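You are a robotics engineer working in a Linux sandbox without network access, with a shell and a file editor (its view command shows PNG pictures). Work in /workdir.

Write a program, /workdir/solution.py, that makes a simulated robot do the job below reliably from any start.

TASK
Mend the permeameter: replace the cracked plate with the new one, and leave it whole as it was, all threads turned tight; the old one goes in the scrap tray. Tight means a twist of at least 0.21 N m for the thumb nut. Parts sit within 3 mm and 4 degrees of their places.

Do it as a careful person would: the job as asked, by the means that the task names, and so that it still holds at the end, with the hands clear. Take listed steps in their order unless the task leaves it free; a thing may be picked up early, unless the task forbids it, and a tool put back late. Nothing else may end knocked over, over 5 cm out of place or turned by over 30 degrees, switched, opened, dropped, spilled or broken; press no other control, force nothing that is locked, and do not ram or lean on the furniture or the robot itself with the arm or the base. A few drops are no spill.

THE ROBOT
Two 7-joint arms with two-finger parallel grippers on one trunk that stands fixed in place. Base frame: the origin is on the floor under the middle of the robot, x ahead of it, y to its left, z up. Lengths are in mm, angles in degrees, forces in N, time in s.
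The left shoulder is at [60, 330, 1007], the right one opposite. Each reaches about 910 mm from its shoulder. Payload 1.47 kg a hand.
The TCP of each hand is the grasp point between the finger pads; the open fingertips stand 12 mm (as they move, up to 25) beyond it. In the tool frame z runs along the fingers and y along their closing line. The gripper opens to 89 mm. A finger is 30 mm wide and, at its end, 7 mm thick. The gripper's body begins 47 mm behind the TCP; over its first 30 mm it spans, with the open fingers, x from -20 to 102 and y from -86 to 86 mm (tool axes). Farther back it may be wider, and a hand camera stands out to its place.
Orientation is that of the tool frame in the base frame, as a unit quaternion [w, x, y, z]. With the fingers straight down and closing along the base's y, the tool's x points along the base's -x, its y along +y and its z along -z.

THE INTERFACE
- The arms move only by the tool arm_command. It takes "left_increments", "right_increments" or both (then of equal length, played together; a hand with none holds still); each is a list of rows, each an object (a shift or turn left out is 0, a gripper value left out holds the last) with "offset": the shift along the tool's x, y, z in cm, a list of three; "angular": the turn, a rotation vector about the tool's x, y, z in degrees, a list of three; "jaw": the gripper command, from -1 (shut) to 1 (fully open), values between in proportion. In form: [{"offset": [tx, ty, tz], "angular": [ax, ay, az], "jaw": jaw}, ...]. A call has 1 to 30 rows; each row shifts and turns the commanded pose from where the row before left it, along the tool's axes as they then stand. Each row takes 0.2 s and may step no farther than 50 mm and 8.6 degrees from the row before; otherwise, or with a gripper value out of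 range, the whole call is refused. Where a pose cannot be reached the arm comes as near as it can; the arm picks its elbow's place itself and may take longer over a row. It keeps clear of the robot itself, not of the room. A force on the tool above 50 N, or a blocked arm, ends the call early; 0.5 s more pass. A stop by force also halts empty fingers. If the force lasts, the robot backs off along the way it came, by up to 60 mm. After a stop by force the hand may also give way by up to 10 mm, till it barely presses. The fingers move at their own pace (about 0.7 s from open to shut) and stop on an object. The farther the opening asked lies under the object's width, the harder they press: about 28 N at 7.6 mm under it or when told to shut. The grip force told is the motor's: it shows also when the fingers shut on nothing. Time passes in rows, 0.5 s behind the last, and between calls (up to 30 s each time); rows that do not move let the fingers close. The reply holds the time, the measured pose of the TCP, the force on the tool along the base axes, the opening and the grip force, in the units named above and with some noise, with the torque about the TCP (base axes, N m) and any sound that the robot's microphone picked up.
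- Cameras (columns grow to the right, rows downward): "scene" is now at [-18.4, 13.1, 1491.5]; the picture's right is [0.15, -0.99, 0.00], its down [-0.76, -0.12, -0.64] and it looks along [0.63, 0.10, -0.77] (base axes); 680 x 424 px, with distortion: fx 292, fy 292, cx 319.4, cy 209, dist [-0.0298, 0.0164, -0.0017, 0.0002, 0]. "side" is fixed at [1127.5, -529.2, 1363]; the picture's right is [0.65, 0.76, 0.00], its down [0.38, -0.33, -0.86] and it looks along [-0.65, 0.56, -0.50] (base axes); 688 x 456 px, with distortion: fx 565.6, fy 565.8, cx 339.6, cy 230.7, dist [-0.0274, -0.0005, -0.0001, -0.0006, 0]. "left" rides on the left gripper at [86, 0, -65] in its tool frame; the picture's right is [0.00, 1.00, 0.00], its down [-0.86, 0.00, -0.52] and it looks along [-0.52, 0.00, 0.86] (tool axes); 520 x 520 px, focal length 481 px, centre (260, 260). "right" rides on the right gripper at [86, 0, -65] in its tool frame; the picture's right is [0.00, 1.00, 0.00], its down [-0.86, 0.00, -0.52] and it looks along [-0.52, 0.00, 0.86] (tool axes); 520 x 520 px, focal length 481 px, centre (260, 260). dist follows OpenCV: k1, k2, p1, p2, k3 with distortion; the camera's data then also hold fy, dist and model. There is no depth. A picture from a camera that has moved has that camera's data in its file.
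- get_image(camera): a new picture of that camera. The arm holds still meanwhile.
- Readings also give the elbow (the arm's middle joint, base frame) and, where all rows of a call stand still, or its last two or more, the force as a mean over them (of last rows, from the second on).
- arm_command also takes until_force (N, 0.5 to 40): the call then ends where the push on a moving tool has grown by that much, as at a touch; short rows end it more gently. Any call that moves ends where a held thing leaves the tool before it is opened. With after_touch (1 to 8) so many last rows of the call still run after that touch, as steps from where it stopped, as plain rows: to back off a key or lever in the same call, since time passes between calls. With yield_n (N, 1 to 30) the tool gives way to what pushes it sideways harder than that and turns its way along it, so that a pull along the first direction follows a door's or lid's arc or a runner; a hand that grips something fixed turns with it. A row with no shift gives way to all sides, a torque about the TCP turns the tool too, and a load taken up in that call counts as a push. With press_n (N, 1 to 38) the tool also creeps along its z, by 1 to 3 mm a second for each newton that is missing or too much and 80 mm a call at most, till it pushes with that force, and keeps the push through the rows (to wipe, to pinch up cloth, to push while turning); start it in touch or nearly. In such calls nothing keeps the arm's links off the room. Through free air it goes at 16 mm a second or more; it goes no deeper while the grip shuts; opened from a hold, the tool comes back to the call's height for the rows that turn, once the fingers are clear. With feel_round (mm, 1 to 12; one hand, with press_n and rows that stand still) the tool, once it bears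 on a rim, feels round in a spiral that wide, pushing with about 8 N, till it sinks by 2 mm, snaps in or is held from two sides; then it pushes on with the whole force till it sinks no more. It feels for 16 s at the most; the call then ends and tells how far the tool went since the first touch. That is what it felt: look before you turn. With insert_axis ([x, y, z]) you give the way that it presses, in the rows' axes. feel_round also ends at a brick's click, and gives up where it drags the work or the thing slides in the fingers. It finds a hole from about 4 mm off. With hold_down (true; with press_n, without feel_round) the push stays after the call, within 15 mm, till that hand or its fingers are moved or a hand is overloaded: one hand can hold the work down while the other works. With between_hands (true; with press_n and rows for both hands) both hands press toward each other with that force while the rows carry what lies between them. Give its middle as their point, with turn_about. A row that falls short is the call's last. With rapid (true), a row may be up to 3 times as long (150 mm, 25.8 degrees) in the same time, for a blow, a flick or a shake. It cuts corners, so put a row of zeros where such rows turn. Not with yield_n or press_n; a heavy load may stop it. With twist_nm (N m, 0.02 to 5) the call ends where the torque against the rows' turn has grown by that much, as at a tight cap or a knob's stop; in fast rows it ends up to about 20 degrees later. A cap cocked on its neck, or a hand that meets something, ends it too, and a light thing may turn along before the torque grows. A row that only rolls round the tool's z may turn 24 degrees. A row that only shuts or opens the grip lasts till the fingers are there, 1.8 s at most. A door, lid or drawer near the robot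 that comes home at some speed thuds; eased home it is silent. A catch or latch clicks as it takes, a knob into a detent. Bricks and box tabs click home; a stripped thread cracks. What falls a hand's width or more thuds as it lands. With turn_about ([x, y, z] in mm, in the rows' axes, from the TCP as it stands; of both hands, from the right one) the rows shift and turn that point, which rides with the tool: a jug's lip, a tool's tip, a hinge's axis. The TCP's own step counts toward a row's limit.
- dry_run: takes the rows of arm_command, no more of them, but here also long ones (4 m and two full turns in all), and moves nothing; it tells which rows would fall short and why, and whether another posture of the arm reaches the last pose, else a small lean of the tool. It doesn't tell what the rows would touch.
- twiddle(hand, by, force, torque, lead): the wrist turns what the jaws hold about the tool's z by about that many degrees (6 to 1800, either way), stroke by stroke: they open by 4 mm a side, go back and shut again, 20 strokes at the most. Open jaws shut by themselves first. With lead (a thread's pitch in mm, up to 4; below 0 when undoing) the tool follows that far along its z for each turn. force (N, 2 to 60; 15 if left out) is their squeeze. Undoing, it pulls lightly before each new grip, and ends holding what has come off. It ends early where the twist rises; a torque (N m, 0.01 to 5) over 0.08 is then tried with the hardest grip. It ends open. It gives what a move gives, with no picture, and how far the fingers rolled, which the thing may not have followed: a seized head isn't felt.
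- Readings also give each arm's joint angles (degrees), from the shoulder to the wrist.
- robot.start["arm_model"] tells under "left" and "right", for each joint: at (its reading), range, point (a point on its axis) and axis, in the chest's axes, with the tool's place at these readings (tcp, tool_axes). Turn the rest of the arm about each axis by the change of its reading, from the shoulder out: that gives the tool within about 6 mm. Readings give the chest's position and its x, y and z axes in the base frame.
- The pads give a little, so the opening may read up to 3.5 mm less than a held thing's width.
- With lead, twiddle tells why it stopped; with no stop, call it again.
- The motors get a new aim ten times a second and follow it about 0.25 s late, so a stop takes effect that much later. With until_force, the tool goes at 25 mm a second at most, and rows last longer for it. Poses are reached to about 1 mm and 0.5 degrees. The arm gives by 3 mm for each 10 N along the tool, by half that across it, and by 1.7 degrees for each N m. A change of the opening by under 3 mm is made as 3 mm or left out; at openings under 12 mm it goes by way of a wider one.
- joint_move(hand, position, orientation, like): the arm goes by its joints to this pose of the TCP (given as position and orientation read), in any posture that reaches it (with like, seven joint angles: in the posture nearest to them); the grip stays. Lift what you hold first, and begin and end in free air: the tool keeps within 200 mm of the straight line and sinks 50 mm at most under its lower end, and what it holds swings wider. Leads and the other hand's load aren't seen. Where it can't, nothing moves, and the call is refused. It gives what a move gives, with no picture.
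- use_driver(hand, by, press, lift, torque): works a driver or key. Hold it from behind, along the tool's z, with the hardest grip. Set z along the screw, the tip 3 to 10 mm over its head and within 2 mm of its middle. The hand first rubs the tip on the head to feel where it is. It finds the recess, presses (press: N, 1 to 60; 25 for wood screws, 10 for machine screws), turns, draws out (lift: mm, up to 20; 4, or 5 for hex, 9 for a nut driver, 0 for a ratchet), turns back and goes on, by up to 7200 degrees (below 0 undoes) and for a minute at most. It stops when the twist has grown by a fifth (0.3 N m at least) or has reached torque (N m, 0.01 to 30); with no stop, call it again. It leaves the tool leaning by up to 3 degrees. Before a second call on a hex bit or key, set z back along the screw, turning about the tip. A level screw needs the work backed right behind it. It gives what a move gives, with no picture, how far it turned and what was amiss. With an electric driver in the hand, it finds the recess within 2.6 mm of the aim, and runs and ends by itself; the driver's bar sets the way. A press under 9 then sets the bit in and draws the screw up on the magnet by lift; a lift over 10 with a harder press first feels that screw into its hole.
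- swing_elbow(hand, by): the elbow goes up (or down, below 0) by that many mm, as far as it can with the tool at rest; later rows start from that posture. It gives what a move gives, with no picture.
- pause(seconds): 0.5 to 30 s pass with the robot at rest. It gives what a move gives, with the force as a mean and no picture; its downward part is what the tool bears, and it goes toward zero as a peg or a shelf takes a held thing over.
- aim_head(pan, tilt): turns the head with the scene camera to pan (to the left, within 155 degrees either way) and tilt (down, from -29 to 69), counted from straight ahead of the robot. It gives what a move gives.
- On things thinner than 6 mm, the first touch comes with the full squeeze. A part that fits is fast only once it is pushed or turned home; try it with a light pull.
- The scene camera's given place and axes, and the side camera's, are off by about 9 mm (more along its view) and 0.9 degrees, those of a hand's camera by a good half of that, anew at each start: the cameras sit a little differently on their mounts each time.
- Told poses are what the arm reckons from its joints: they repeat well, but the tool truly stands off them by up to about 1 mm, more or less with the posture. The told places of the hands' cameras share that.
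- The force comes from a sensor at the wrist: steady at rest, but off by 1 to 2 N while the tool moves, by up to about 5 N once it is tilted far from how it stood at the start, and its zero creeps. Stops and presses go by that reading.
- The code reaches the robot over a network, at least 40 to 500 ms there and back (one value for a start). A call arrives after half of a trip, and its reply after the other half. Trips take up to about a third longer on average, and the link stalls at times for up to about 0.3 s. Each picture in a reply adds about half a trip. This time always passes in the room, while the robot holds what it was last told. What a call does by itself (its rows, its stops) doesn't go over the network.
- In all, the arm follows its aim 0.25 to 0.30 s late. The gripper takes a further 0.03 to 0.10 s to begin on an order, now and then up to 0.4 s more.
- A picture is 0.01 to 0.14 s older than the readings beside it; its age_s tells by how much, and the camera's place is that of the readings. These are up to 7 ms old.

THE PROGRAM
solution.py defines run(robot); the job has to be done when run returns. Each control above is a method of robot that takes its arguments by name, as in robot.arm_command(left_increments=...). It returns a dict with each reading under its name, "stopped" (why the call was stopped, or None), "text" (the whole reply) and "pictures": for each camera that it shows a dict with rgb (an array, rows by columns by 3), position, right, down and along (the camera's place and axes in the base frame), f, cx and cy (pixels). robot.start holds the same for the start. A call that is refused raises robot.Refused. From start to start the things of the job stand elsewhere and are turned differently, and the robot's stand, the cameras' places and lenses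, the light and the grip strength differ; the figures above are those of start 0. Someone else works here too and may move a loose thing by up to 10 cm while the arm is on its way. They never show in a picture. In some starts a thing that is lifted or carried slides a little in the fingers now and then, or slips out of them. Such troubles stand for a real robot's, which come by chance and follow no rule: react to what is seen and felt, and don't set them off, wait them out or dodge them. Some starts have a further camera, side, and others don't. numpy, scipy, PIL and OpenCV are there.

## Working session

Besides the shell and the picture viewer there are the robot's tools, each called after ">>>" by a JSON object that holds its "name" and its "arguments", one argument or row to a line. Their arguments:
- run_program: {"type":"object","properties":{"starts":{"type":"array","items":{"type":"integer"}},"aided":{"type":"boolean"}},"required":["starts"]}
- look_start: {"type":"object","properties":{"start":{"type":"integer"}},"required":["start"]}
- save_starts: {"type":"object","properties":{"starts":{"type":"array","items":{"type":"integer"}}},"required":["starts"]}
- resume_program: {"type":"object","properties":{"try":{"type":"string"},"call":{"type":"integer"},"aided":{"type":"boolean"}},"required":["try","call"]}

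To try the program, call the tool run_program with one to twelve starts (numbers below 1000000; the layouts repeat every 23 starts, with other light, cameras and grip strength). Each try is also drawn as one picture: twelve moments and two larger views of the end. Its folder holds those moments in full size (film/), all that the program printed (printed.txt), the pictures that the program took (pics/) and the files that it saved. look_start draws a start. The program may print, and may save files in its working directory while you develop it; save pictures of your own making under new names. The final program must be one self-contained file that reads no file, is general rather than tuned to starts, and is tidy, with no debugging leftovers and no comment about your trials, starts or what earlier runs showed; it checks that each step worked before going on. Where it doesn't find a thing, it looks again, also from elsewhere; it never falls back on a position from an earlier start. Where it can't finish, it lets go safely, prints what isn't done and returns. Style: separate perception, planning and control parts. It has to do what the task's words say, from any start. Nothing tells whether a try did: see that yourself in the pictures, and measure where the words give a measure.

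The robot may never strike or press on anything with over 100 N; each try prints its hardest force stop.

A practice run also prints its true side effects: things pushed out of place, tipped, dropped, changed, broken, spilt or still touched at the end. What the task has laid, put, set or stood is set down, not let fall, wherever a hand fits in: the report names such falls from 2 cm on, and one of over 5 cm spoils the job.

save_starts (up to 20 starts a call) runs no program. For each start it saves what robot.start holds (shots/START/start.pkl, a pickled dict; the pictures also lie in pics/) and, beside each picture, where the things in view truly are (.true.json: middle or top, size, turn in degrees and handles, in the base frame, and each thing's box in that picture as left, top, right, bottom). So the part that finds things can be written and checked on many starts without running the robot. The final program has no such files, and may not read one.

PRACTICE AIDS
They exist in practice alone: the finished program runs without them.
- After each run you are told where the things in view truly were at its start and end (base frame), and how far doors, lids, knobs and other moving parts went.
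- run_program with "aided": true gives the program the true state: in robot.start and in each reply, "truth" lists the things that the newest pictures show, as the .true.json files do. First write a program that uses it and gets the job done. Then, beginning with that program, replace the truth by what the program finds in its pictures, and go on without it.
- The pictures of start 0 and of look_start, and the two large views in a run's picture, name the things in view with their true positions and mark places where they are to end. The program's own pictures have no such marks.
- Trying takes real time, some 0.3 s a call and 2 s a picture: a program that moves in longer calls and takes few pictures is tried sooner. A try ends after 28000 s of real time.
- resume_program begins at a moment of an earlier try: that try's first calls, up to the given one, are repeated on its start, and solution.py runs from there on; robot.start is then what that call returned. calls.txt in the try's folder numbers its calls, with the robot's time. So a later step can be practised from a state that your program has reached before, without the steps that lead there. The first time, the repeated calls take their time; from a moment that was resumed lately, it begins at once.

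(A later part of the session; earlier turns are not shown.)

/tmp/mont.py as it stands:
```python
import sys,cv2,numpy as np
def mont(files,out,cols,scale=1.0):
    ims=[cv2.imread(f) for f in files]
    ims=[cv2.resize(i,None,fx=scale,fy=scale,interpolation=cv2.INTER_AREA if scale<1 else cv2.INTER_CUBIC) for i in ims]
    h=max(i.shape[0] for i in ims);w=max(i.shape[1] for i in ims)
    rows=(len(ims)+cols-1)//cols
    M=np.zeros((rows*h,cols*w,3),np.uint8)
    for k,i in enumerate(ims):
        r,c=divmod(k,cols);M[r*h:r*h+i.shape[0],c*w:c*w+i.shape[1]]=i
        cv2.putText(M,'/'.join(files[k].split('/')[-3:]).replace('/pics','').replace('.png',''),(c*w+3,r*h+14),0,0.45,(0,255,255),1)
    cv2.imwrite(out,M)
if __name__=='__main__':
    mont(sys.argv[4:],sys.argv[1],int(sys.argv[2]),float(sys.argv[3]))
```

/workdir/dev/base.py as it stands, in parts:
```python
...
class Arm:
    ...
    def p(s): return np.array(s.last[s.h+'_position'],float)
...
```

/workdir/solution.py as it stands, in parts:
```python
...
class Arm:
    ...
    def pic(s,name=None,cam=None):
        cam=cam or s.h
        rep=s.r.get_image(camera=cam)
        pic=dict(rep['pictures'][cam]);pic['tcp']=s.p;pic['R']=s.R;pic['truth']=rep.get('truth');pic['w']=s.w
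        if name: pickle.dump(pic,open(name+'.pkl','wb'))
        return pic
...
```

View /workdir/view/a.png

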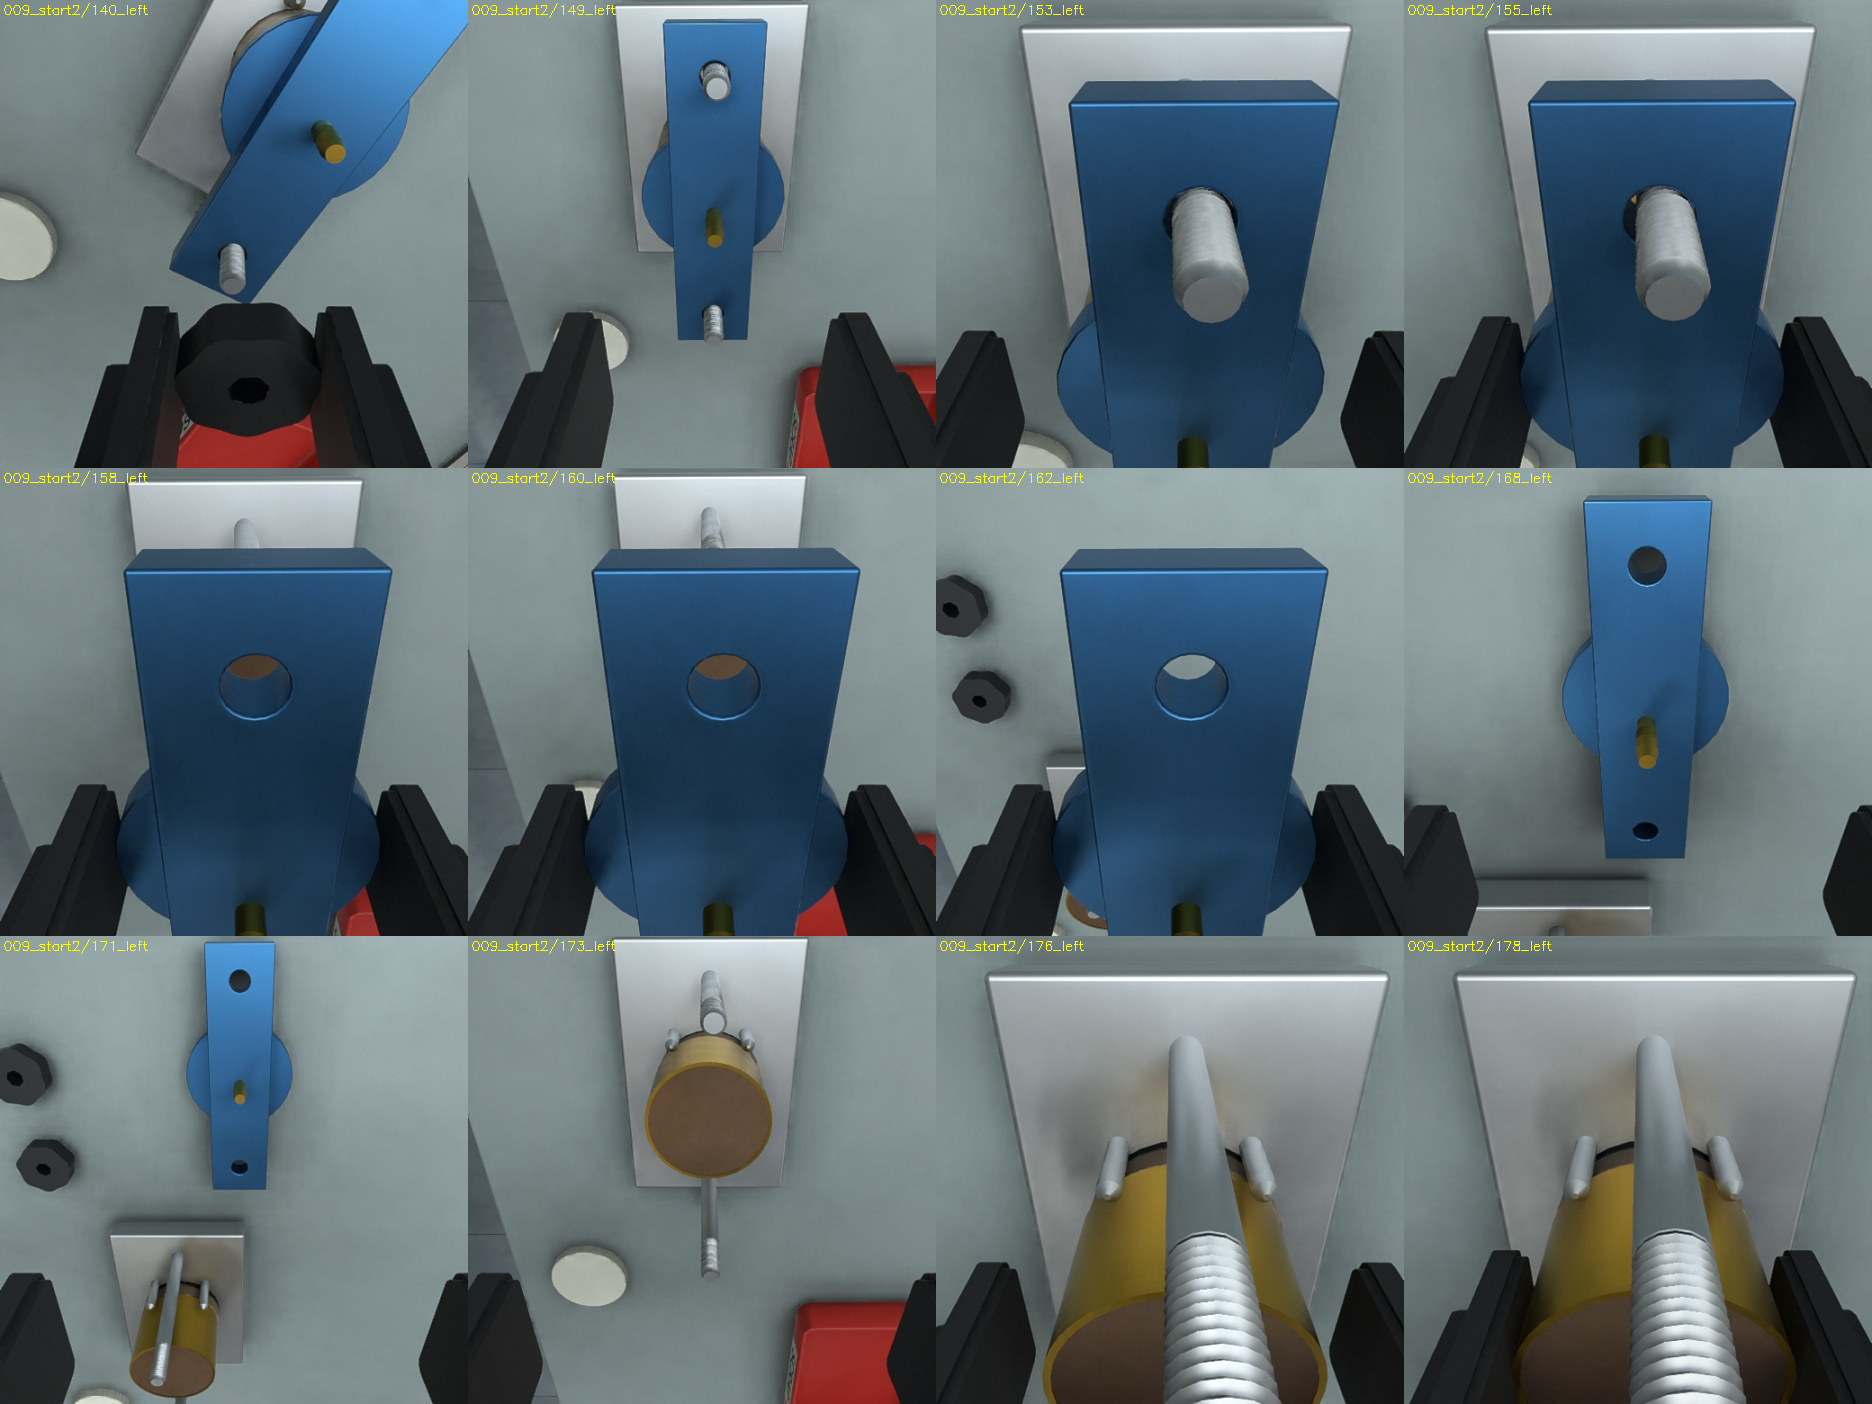

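View /workdir/view/b.png

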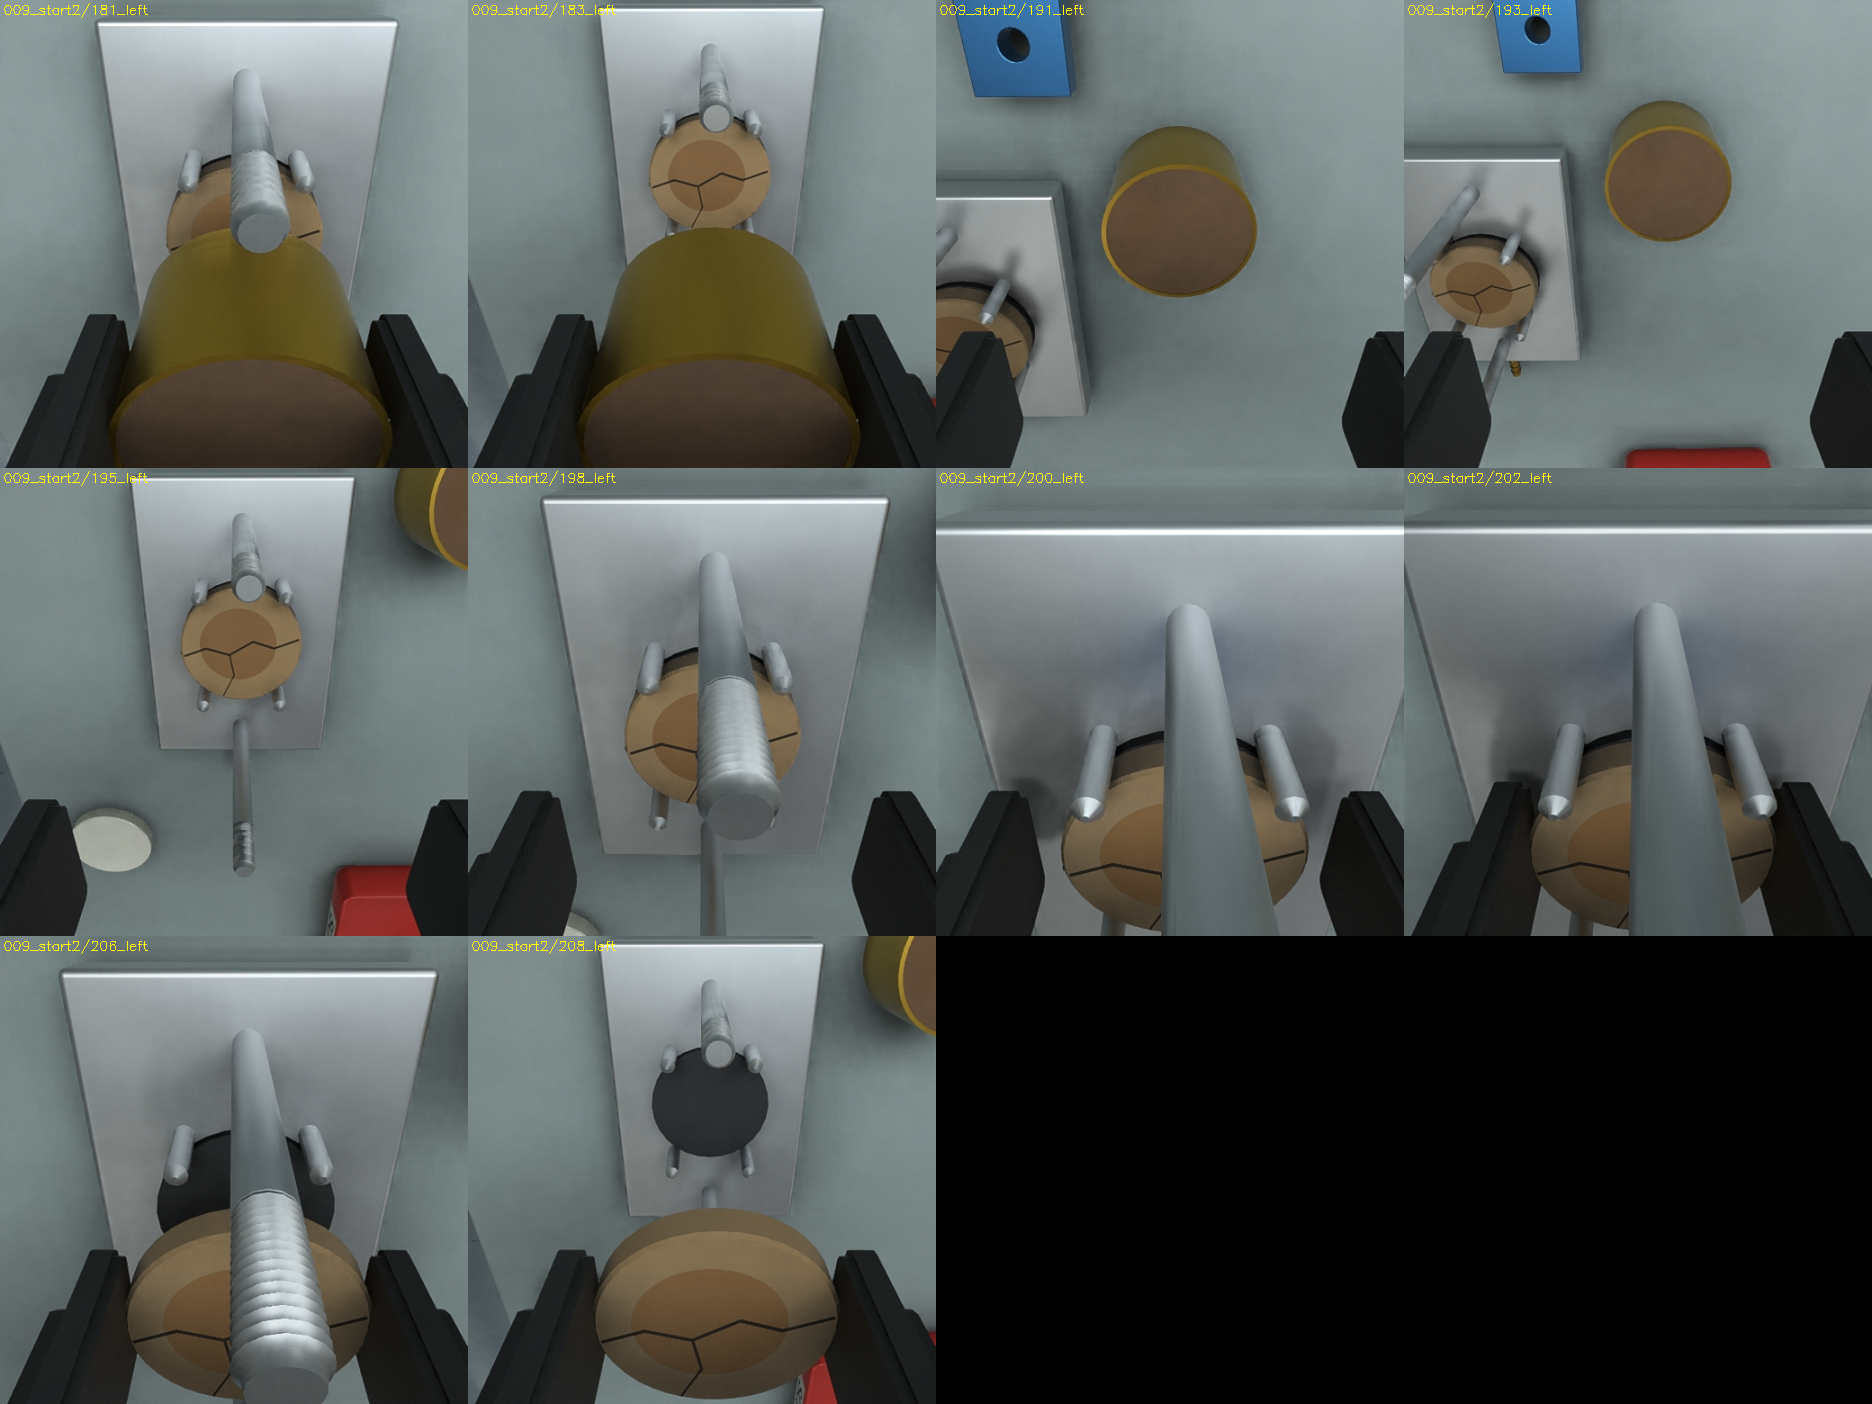

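```bash
cd /workdir; cat > /tmp/q.py <<'E'
import pickle,json,glob,numpy as np
np.set_printoptions(suppress=True,linewidth=200,precision=1)
for s in range(23):
    st=pickle.load(open(f'shots/{s}/start.pkl','rb'))
    T={}
    for f in glob.glob(f'shots/{s}/pics/*.true.json'):
        for t in json.load(open(f))['things']:
            T.setdefault(t['name'],t)
    r=T.get('brass soil ring') or T.get('cell head'); c=np.array(r['centre'][:2]); y=np.radians(r['yaw'])
    n=[c+k*50*np.array([np.cos(y),np.sin(y)]) for k in(1,-1)]
    d=lambda p,sg:np.hypot(p[0]-60,p[1]-330*sg)
    pl=T.get('new plate',{}).get('centre',[0,0]);tr=T.get('scrap',{}).get('top',[0,0])
    print(s,st['left_position'],st['right_position'],st['chest position'],st['head pan, tilt'],'nutL %.0f nutR %.0f | plate %.0f %.0f | tray %.0f %.0f'%(max(d(p,1) for p in n),max(d(p,-1) for p in n),d(pl,1),d(pl,-1),d(tr,1),d(tr,-1)))
print(st.keys()); print(st['arm_model']['left']); print({k:(v if k!='rgb' else v.shape) for k,v in st['pictures']['scene'].items()})
E
python /tmp/q.py
```

```text
0 [359.4, 155.3, 1126.6] [429.1, -172.8, 1044.7] [-0.2, 0.1, 1007.1] [8.9, 50.5] nutL 664 nutR 649 | plate 574 713 | tray 778 860
1 [446.4, 121.4, 1050.3] [410.2, -215.1, 1024.5] [0.1, 0.0, 1007.0] [-2.4, 47.6] nutL 749 nutR 715 | plate 780 536 | tray 922 703
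2 [423.3, 184.8, 1037.7] [379.7, -93.2, 1101.4] [-0.2, -0.1, 1007.0] [-8.6, 48.6] nutL 644 nutR 744 | plate 626 555 | tray 860 718
3 [412.0, 313.2, 1036.2] [459.4, -56.7, 1102.5] [-0.1, 0.1, 1007.1] [7.2, 48.0] nutL 606 nutR 838 | plate 811 735 | tray 695 559
4 [372.9, 118.2, 1122.8] [415.3, -204.7, 1090.1] [-0.1, 0.0, 1007.0] [-5.8, 46.5] nutL 703 nutR 754 | plate 805 852 | tray 825 603
5 [370.9, 277.1, 1124.6] [381.3, -91.1, 1124.8] [0.0, -0.1, 1006.9] [-0.4, 44.4] nutL 702 nutR 886 | plate 752 639 | tray 901 767
6 [421.0, 307.2, 1134.7] [388.0, -53.0, 1111.4] [-0.1, -0.2, 1007.0] [6.2, 46.7] nutL 724 nutR 941 | plate 524 687 | tray 749 704
7 [391.9, 245.8, 1086.7] [438.0, -148.6, 1046.2] [-0.2, -0.2, 1007.0] [-8.1, 49.1] nutL 678 nutR 839 | plate 857 766 | tray 763 536
8 [405.6, 223.2, 1055.6] [447.8, -115.8, 1034.2] [0.2, 0.1, 1007.0] [4.2, 47.2] nutL 642 nutR 739 | plate 745 818 | tray 860 718
9 [424.3, 301.1, 1033.0] [381.1, -89.3, 1083.5] [-0.1, -0.0, 1007.1] [1.9, 48.7] nutL 589 nutR 780 | plate 741 823 | tray 726 666
10 [443.8, 131.4, 1027.9] [347.9, -179.4, 1102.0] [-0.0, 0.0, 1007.2] [8.2, 40.7] nutL 698 nutR 698 | plate 795 772 | tray 922 703
11 [420.9, 192.0, 1076.2] [355.6, -162.7, 1111.6] [0.1, -0.0, 1007.0] [-4.9, 47.1] nutL 710 nutR 757 | plate 641 581 | tray 812 693
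12 [366.3, 282.7, 1101.4] [384.2, -75.2, 1052.8] [-0.1, 0.1, 1007.0] [5.5, 45.7] nutL 623 nutR 850 | plate 773 773 | tray 860 718
13 [389.2, 250.8, 1104.4] [371.2, -125.8, 1132.9] [0.0, -0.0, 1006.9] [-2.9, 46.7] nutL 633 nutR 817 | plate 656 620 | tray 860 718
14 [514.9, 371.9, 1049.9] [461.1, -44.1, 1112.8] [-0.2, 0.0, 1007.1] [8.5, 47.9] nutL 601 nutR 829 | plate 749 954 | tray 716 659
15 [384.0, 258.4, 1077.6] [383.2, -80.0, 1072.9] [0.1, 0.1, 1007.1] [3.8, 45.3] nutL 633 nutR 859 | plate 746 742 | tray 860 718
16 [425.6, 297.2, 1034.2] [431.5, -167.4, 1031.1] [-0.1, -0.1, 1007.1] [2.5, 46.3] nutL 663 nutR 769 | plate 805 777 | tray 860 718
17 [370.8, 276.1, 1074.5] [380.7, -91.5, 1111.8] [0.0, -0.1, 1006.9] [5.3, 48.2] nutL 629 nutR 829 | plate 579 606 | tray 832 731
18 [439.8, 302.8, 1035.4] [385.6, -68.7, 1093.5] [0.0, -0.0, 1006.9] [2.0, 48.2] nutL 709 nutR 863 | plate 677 506 | tray 798 663
19 [391.0, 248.3, 1106.8] [386.5, -59.7, 1094.5] [-0.1, 0.1, 1006.8] [3.3, 44.9] nutL 693 nutR 825 | plate 733 691 | tray 860 718
20 [441.7, 309.9, 1043.3] [449.5, -110.0, 1057.5] [-0.1, -0.1, 1007.0] [-2.8, 46.5] nutL 694 nutR 840 | plate 644 624 | tray 863 801
21 [404.3, 225.0, 1085.6] [382.3, -84.0, 1112.6] [-0.1, -0.3, 1007.0] [-1.7, 47.7] nutL 683 nutR 813 | plate 659 548 | tray 860 718
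22 [412.0, 271.4, 1088.7] [451.0, -104.4, 1040.3] [0.1, -0.1, 1007.0] [18.6, 47.7] nutL 700 nutR 829 | plate 559 625 | tray 740 606
dict_keys(['stopped', 'text', 'clock', 'left_position', 'left_orientation', 'left_wrist_force', 'left_moment', 'left_grip_width', 'left_gripper_force', 'left_joint angles', 'left_elbow', 'right_position', 'right_orientation', 'right_wrist_force', 'right_moment', 'right_grip_width', 'right_gripper_force', 'right_joint angles', 'right_elbow', 'chest position', 'chest axes', 'head pan, tilt', 'pictures', 'arm_model'])
{'at': [72.77, -37.76, -44.15, 118.36, -25.24, 90.63, -144.89], 'range': [[-175.0, 175.0], [-116.0, 118.0], [-175.0, 175.0], [-3.0, 181.0], [-175.0, 175.0], [-95.0, 178.0], [-175.0, 175.0]], 'point': [[60.0, 330.0, 0.0], [60.0, 330.0, 0.0], [6.9, 501.4, 231.6], [50.6, 483.7, 254.7], [349.6, 315.0, 328.6], [349.6, 315.0, 328.6], [411.9, 271.4, 231.6]], 'axis': [[0.0, 0.0, -1.0], [0.9551, 0.2962, 0.0], [0.1814, -0.5849, -0.7906], [0.5223, 0.7385, -0.4265], [-0.8194, 0.5731, -0.0111], [0.5731, 0.8195, -0.0002], [-0.0001, 0.0002, 1.0]], 'slides': [False, False, False, False, False, False, False], 'tcp': [411.9, 271.4, 81.8], 'tool_axes': [[-1.0, -0.0026, -0.0001], [-0.0026, 1.0, -0.0003], [0.0001, -0.0002, -1.0]]}
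{'position': array([ -18.9,   28. , 1495.9]), 'right': array([ 0.3, -0.9,  0. ]), 'down': array([-0.7, -0.2, -0.7]), 'along': array([ 0.6,  0.2, -0.7]), 'f': 271.6, 'cx': 319.4, 'cy': 209.0, 'fy': 271.7, 'dist': array([-0.,  0., -0.,  0.,  0.]), 'model': 'radial', 'age_s': 0.022, 'rgb': (424, 680, 3)}
```

```bash
cd /workdir; python /tmp/mont.py view/a.png 5 0.72 $(ls runs/004_start2/pics/*.png | head -10) $(ls runs/005_start2/pics/*.png | head -5)  $(ls runs/010_start2/pics/*.png | tail -10)
```

```text
(no output)
```

View /workdir/view/a.png

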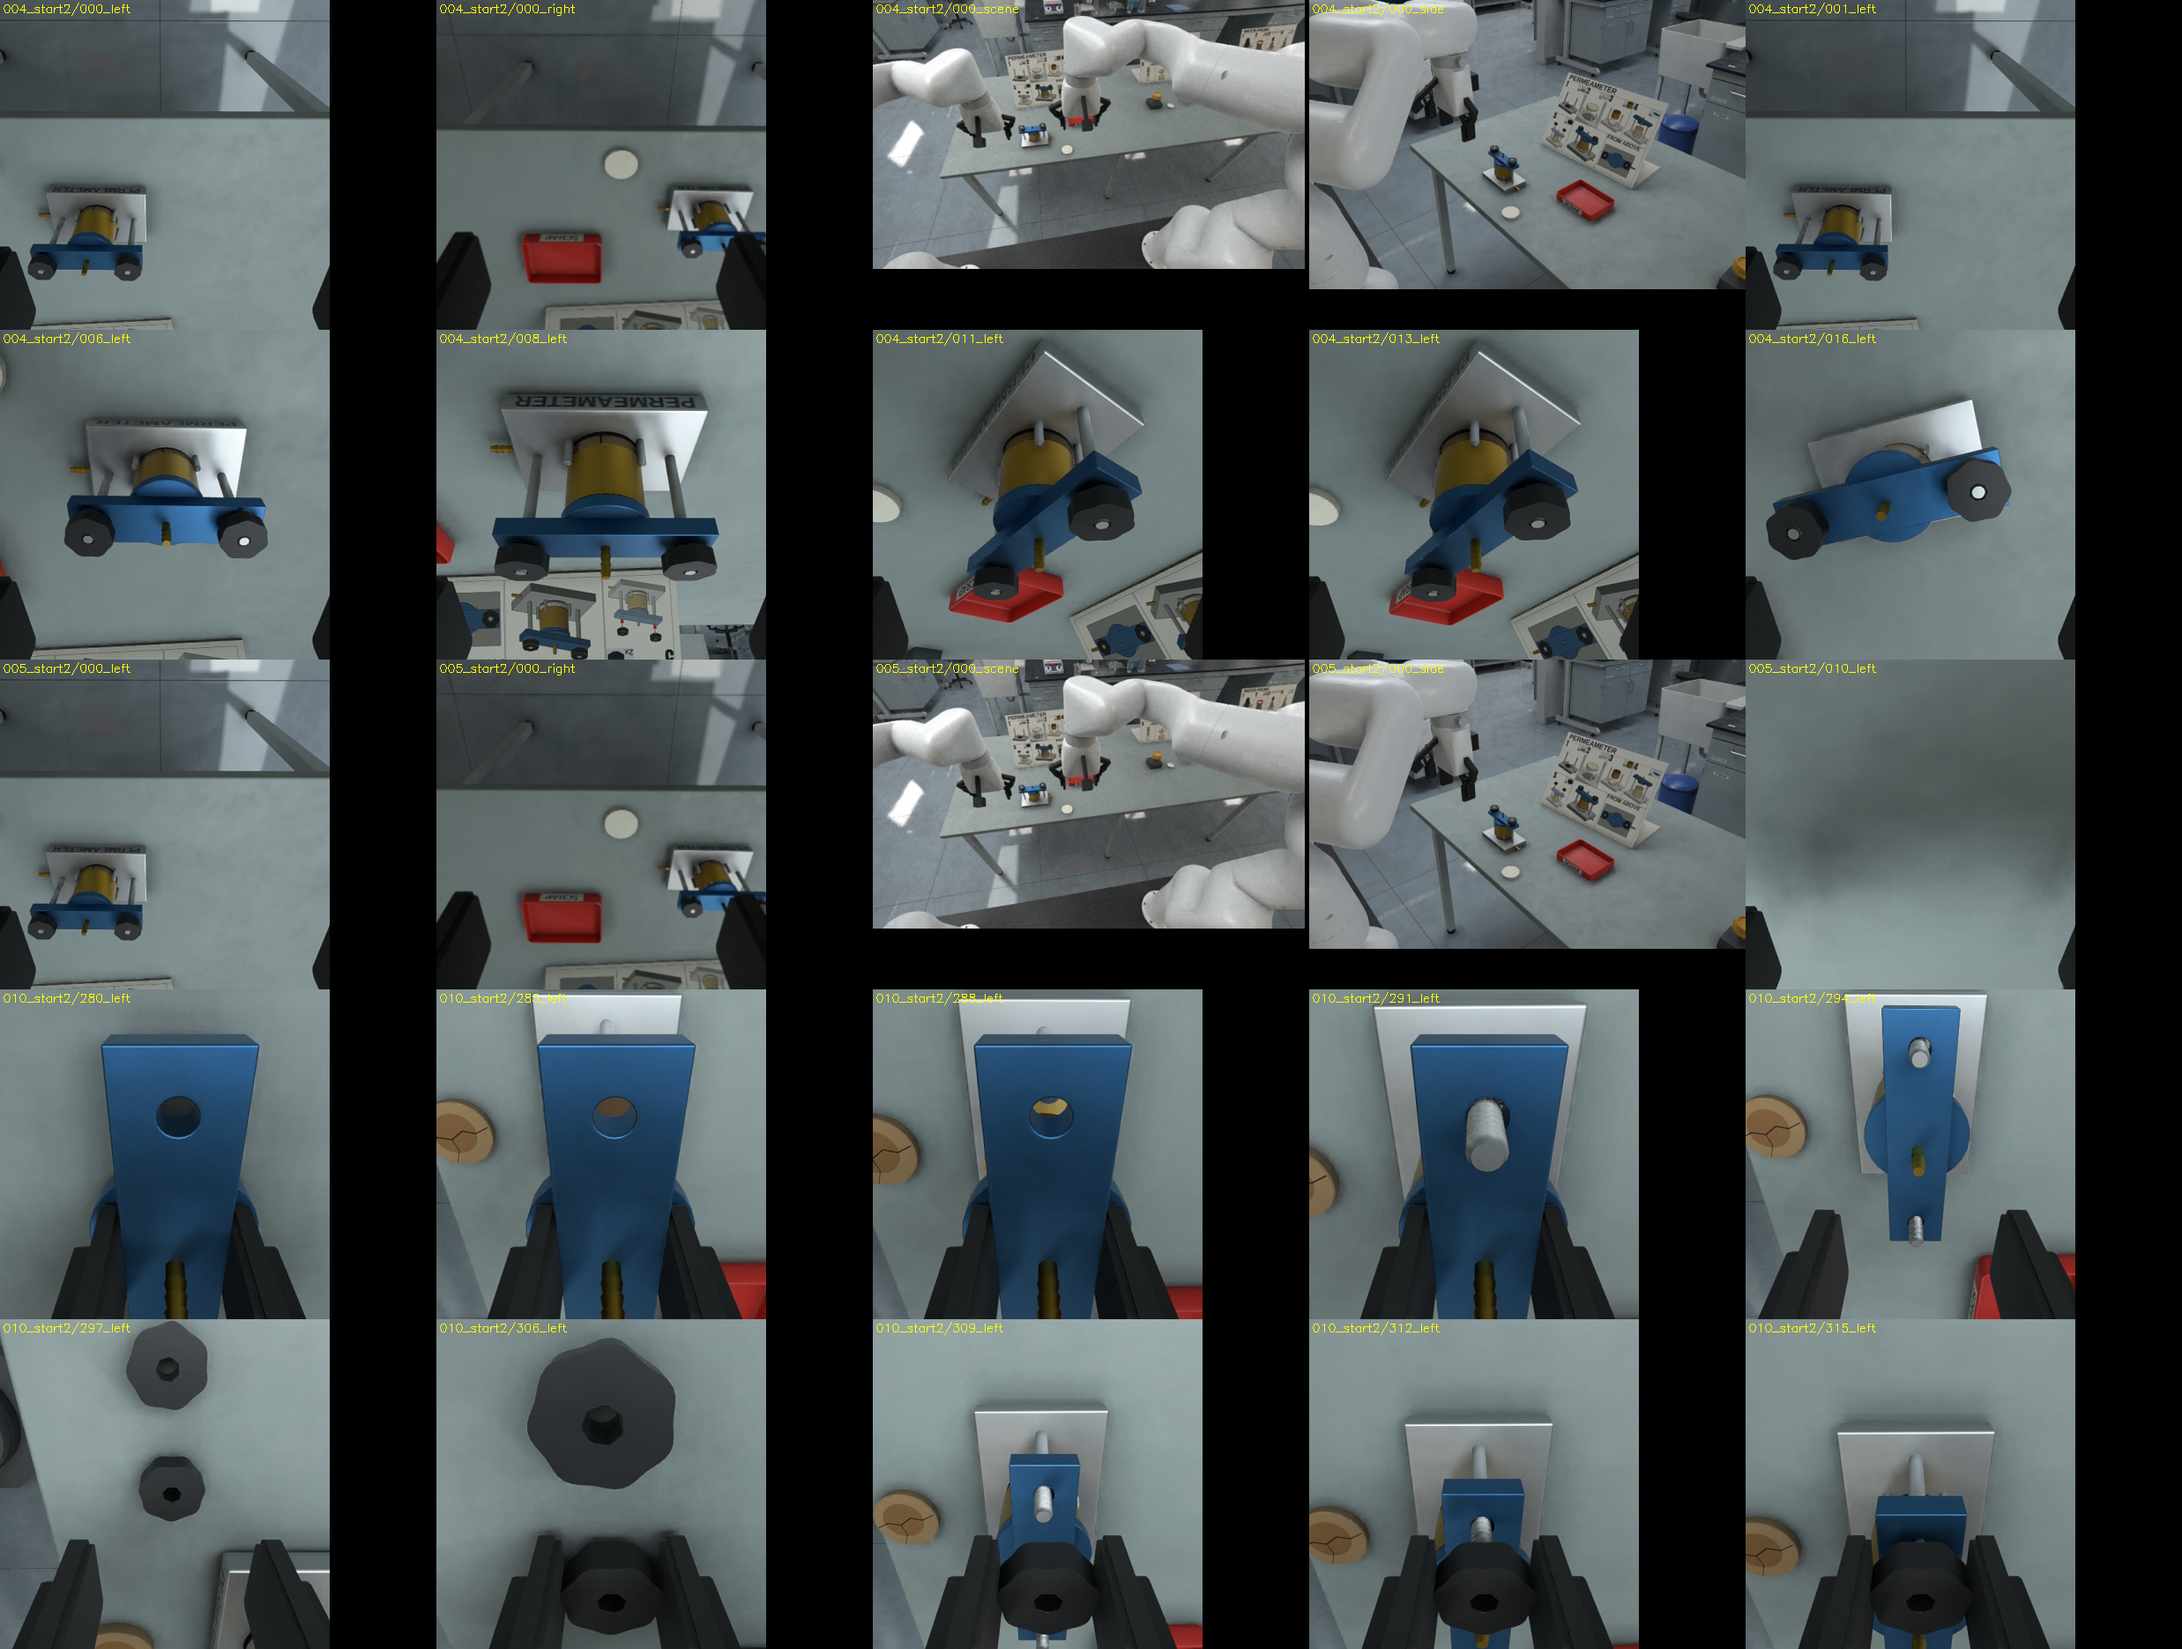

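```bash
mkdir -p /workdir/src && cd /workdir/src && cat > p1_geom.py <<'E'
import itertools
from dataclasses import dataclass

import cv2
import numpy as np
from scipy import ndimage
from scipy.spatial.transform import Rotation

# ======================================================================
# GEOMETRY (mm, degrees; a pose is a 4 x 4 matrix in the base frame)
# ======================================================================

UP = np.array([0.0, 0.0, 1.0])
FINGERS_DOWN = np.diag([-1.0, 1.0, -1.0])


def rot(vector):
    return Rotation.from_rotvec(vector, degrees=True).as_matrix()


def rotvec(matrix):
    return Rotation.from_matrix(matrix).as_rotvec(degrees=True)


def pose(position=(0.0, 0.0, 0.0), matrix=np.eye(3)):
    out = np.eye(4)
    out[:3, :3], out[:3, 3] = matrix, position
    return out


def upright(position, yaw=0.0):
    return pose(position, rot(yaw * UP))


def inverse(p):
    return pose(-p[:3, :3].T @ p[:3, 3], p[:3, :3].T)


def apply(p, points):
    return np.asarray(points) @ p[:3, :3].T + p[:3, 3]


def shifted(p, shift):
    return pose(p[:3, 3] + shift, p[:3, :3])


def at_height(p, z):
    return shifted(p, (z - p[2, 3]) * UP)


def turned_about(p, point, vector):
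    return pose(point, rot(vector)) @ pose(-np.asarray(point)) @ p


def direction(angle):
    return np.array([np.cos(np.radians(angle)), np.sin(np.radians(angle)), 0.0])


def bearing(vector):
    return float(np.degrees(np.arctan2(vector[1], vector[0])))


def wrap(angle, period=360.0):
    return (angle + period / 2) % period - period / 2


def span(a, b):
    """Level distance between two points."""
    return float(np.hypot(a[0] - b[0], a[1] - b[1]))


def yaw_of(p):
    return bearing(p[:3, 0])


def tilt_of(p):
    return float(np.degrees(np.arccos(np.clip(abs(p[2, 2]), 0.0, 1.0))))


def tool_pose(position, yaw, swing=(0.0, 0.0, 0.0)):
    """Fingers down, turned by yaw, then swung about a level rotation vector."""
    return pose(position, rot(swing) @ rot(yaw * UP) @ FINGERS_DOWN)


def yaw_and_swing(tool):
    axis = np.cross(-UP, tool[:3, 2])
    swing = axis / max(np.linalg.norm(axis), 1e-9) * tilt_of(tool)
    return bearing(-(rot(-swing) @ tool[:3, 0])), swing


def lean_toward(heading, angle):
    """The swing that points the fingers toward a compass heading."""
    return np.cross(-UP, direction(heading)) * angle

E
cat > x_arm.py <<'E'
# ---------------------------------------------------------------- reach
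SHOULDER = {"left": np.array([60.0, 330.0, 1007.0]), "right": np.array([60.0, -330.0, 1007.0])}
ARM_LENGTH, WRIST_BACK, WRIST_ASIDE = 648.9, 247.0, 76.0
CAMERA_AT, CAMERA_ALONG = np.array([86.0, 0.0, -65.0]), np.array([-0.518, 0.0, 0.855])


def azimuth(side, point):
    return bearing(np.asarray(point)[:2] - SHOULDER[side][:2])


def slack(side, tool):
    """How far the arm is from its full stretch at this pose."""
    axis = tool[:3, 2]
    arm = tool[:3, 3] - WRIST_BACK * axis - SHOULDER[side]
    along = arm @ axis
    return ARM_LENGTH - np.hypot(along, np.linalg.norm(arm - along * axis) - WRIST_ASIDE)


def view_pose(side, target, distance, roll, pitch=0.0):
    yaw = azimuth(side, target) + roll
    tool = tool_pose((0, 0, 0), yaw, lean_toward(yaw, pitch))
    tool = shifted(tool, target - tool[:3, :3] @ (CAMERA_AT + distance * CAMERA_ALONG))
    while slack(side, tool) < 6:
        tool = turned_about(tool, target, lean_toward(azimuth(side, target), 1.0))
    return tool


class Link:
    def __init__(self, robot):
        self.robot = robot
        self.state = robot.start

    def call(self, name, **arguments):
        self.state = getattr(self.robot, name)(**arguments)
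        return self.state


class Arm:
    def __init__(self, link, side):
        self.link, self.side = link, side
        self.aim = self.pose

    def read(self, name):
        return np.array(self.link.state[f"{self.side}_{name}"], float)

    @property
    def pose(self):
        w, x, y, z = self.read("orientation")
        return pose(self.read("position"), Rotation.from_quat([x, y, z, w]).as_matrix())

    @property
    def roll(self):
        return 180 + self.read("joint angles")[6] * (1 if self.side == "left" else -1)

    def play(self, rows, **options):
        for first in range(0, len(rows), 30):
            part = rows[first:first + 30]
            reply = self.link.call("arm_command", **{f"{self.side}_increments": part}, **options)
            if reply["stopped"] or "out of reach" in reply["text"]:
                self.aim = self.pose
                print('SHORT',reply['stopped'],[l for l in reply['text'].split('\n') if 'reach' in l])
                return False
            for row in part:
                self.aim = self.aim @ pose(10 * np.array(row.get("offset", [0, 0, 0])), rot(row.get("angular", [0, 0, 0])))
        return True

    def rows_to(self, target, step):
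        start, here = self.aim, self.aim
        (yaw0, swing0), (yaw1, swing1) = yaw_and_swing(start), yaw_and_swing(target)
        now = azimuth(self.side, start[:3, 3]) + self.roll
        yaw0 = now + wrap(yaw0 - now)
        then = azimuth(self.side, target[:3, 3])
        yaw1 = then + (yaw1 - then) % 360
        shift = target[:3, 3] - start[:3, 3]
        count = max(1, int(np.ceil(max(np.linalg.norm(shift) / step, np.hypot(yaw1 - yaw0, np.linalg.norm(swing1 - swing0)) / 8))))
        rows = []
        for t in np.arange(1, count + 1) / count:
            there = tool_pose(start[:3, 3] + t * shift, yaw0 + t * (yaw1 - yaw0), swing0 + t * (swing1 - swing0))
            change = inverse(here) @ there
            rows.append({"offset": (change[:3, 3] / 10).tolist(), "angular": rotvec(change[:3, :3]).tolist()})
            here = there
        return rows

    def move(self, target, step=40.0, **options):
        return self.play(self.rows_to(target, step), **options)

    def settle(self):
        self.play([{}])
E
cat > ../dev/c1.py <<'E'
import pickle,time
np.set_printoptions(suppress=True,linewidth=200,precision=1)
def run(robot):
    t0=time.time()
    link=Link(robot);A={s:Arm(link,s) for s in('left','right')}
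    T={t['name']:t for t in robot.start['truth']}
    n=[0]
    def snap(cam,tag):
        rep=robot.get_image(camera=cam);pic=dict(rep['pictures'][cam]);pic['truth']=rep['truth'];pic['tag']=tag;pic['cam']=cam
        if cam in A:
            a=A[cam];pic['tool']=a.pose;pic['w']=float(a.read('grip_width'))
            e=inverse(a.aim)@a.pose
            print(tag,cam,'err',e[:3,3],rotvec(e[:3,:3]),'slack %.0f'%slack(cam,a.aim),'J',a.read('joint angles'),'el',a.read('elbow'),link.state['clock'],round(time.time()-t0))
        T.update({t['name']:t for t in rep['truth']})
        pickle.dump(pic,open('%03d_%s.pkl'%(n[0],tag),'wb'));n[0]+=1
    def rest(s):
        a=A[s];p=np.array([330,430 if s=='left' else -430,1120.])
        a.move(at_height(a.aim,max(a.aim[2,3],1060)) if slack(s,at_height(a.aim,1060))>0 else shifted(at_height(a.aim,1060),-150*direction(azimuth(s,a.aim[:3,3]))))
        a.move(tool_pose(p,azimuth(s,p)+np.clip(a.roll,60,300)))
    rest('left');rest('right')
    snap('scene','scene')
    link.call('aim_head',pan=0,tilt=48);snap('scene','scene')
    r=T['brass soil ring'];c=np.array(r['centre'][:2]+[833.]);u=direction(r['yaw'])
    main=min(A,key=lambda s:max(span(c+k*50*u,SHOULDER[s]) for k in(1,-1)))
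    a=A[main]
    views=[(50,220,0),(115,190,12),(180,230,-8),(245,190,12),(310,220,-8)]
    if a.roll>180: views=views[::-1]
    for roll,d,pitch in views:
        a.move(view_pose(main,c,d,roll,pitch));a.settle();snap(main,'calib')
    yaw=min((r['yaw'],r['yaw']+180),key=lambda y:abs((y-azimuth(main,c))%360-180))
    a.move(tool_pose([c[0],c[1],915],yaw));a.settle();snap(main,'hover')
    a.move(shifted(a.aim,40*UP-30*direction(azimuth(main,c))))
    cur=main
    for name,key in(('new plate','centre'),('scrap','top')):
        p=np.array(T[name][key],float)
        s=min(A,key=lambda s:span(p,SHOULDER[s]))
        if s!=cur: rest(cur);cur=s
        a=A[s]
        a.move(view_pose(s,p,300,180,0));a.settle();snap(s,name.split()[-1])
        a.move(view_pose(s,p,260,140,0));a.settle();snap(s,name.split()[-1])
    rest(cur)
E
cat p1_geom.py x_arm.py ../dev/c1.py > ../solution.py
```

```text
(no output)
```

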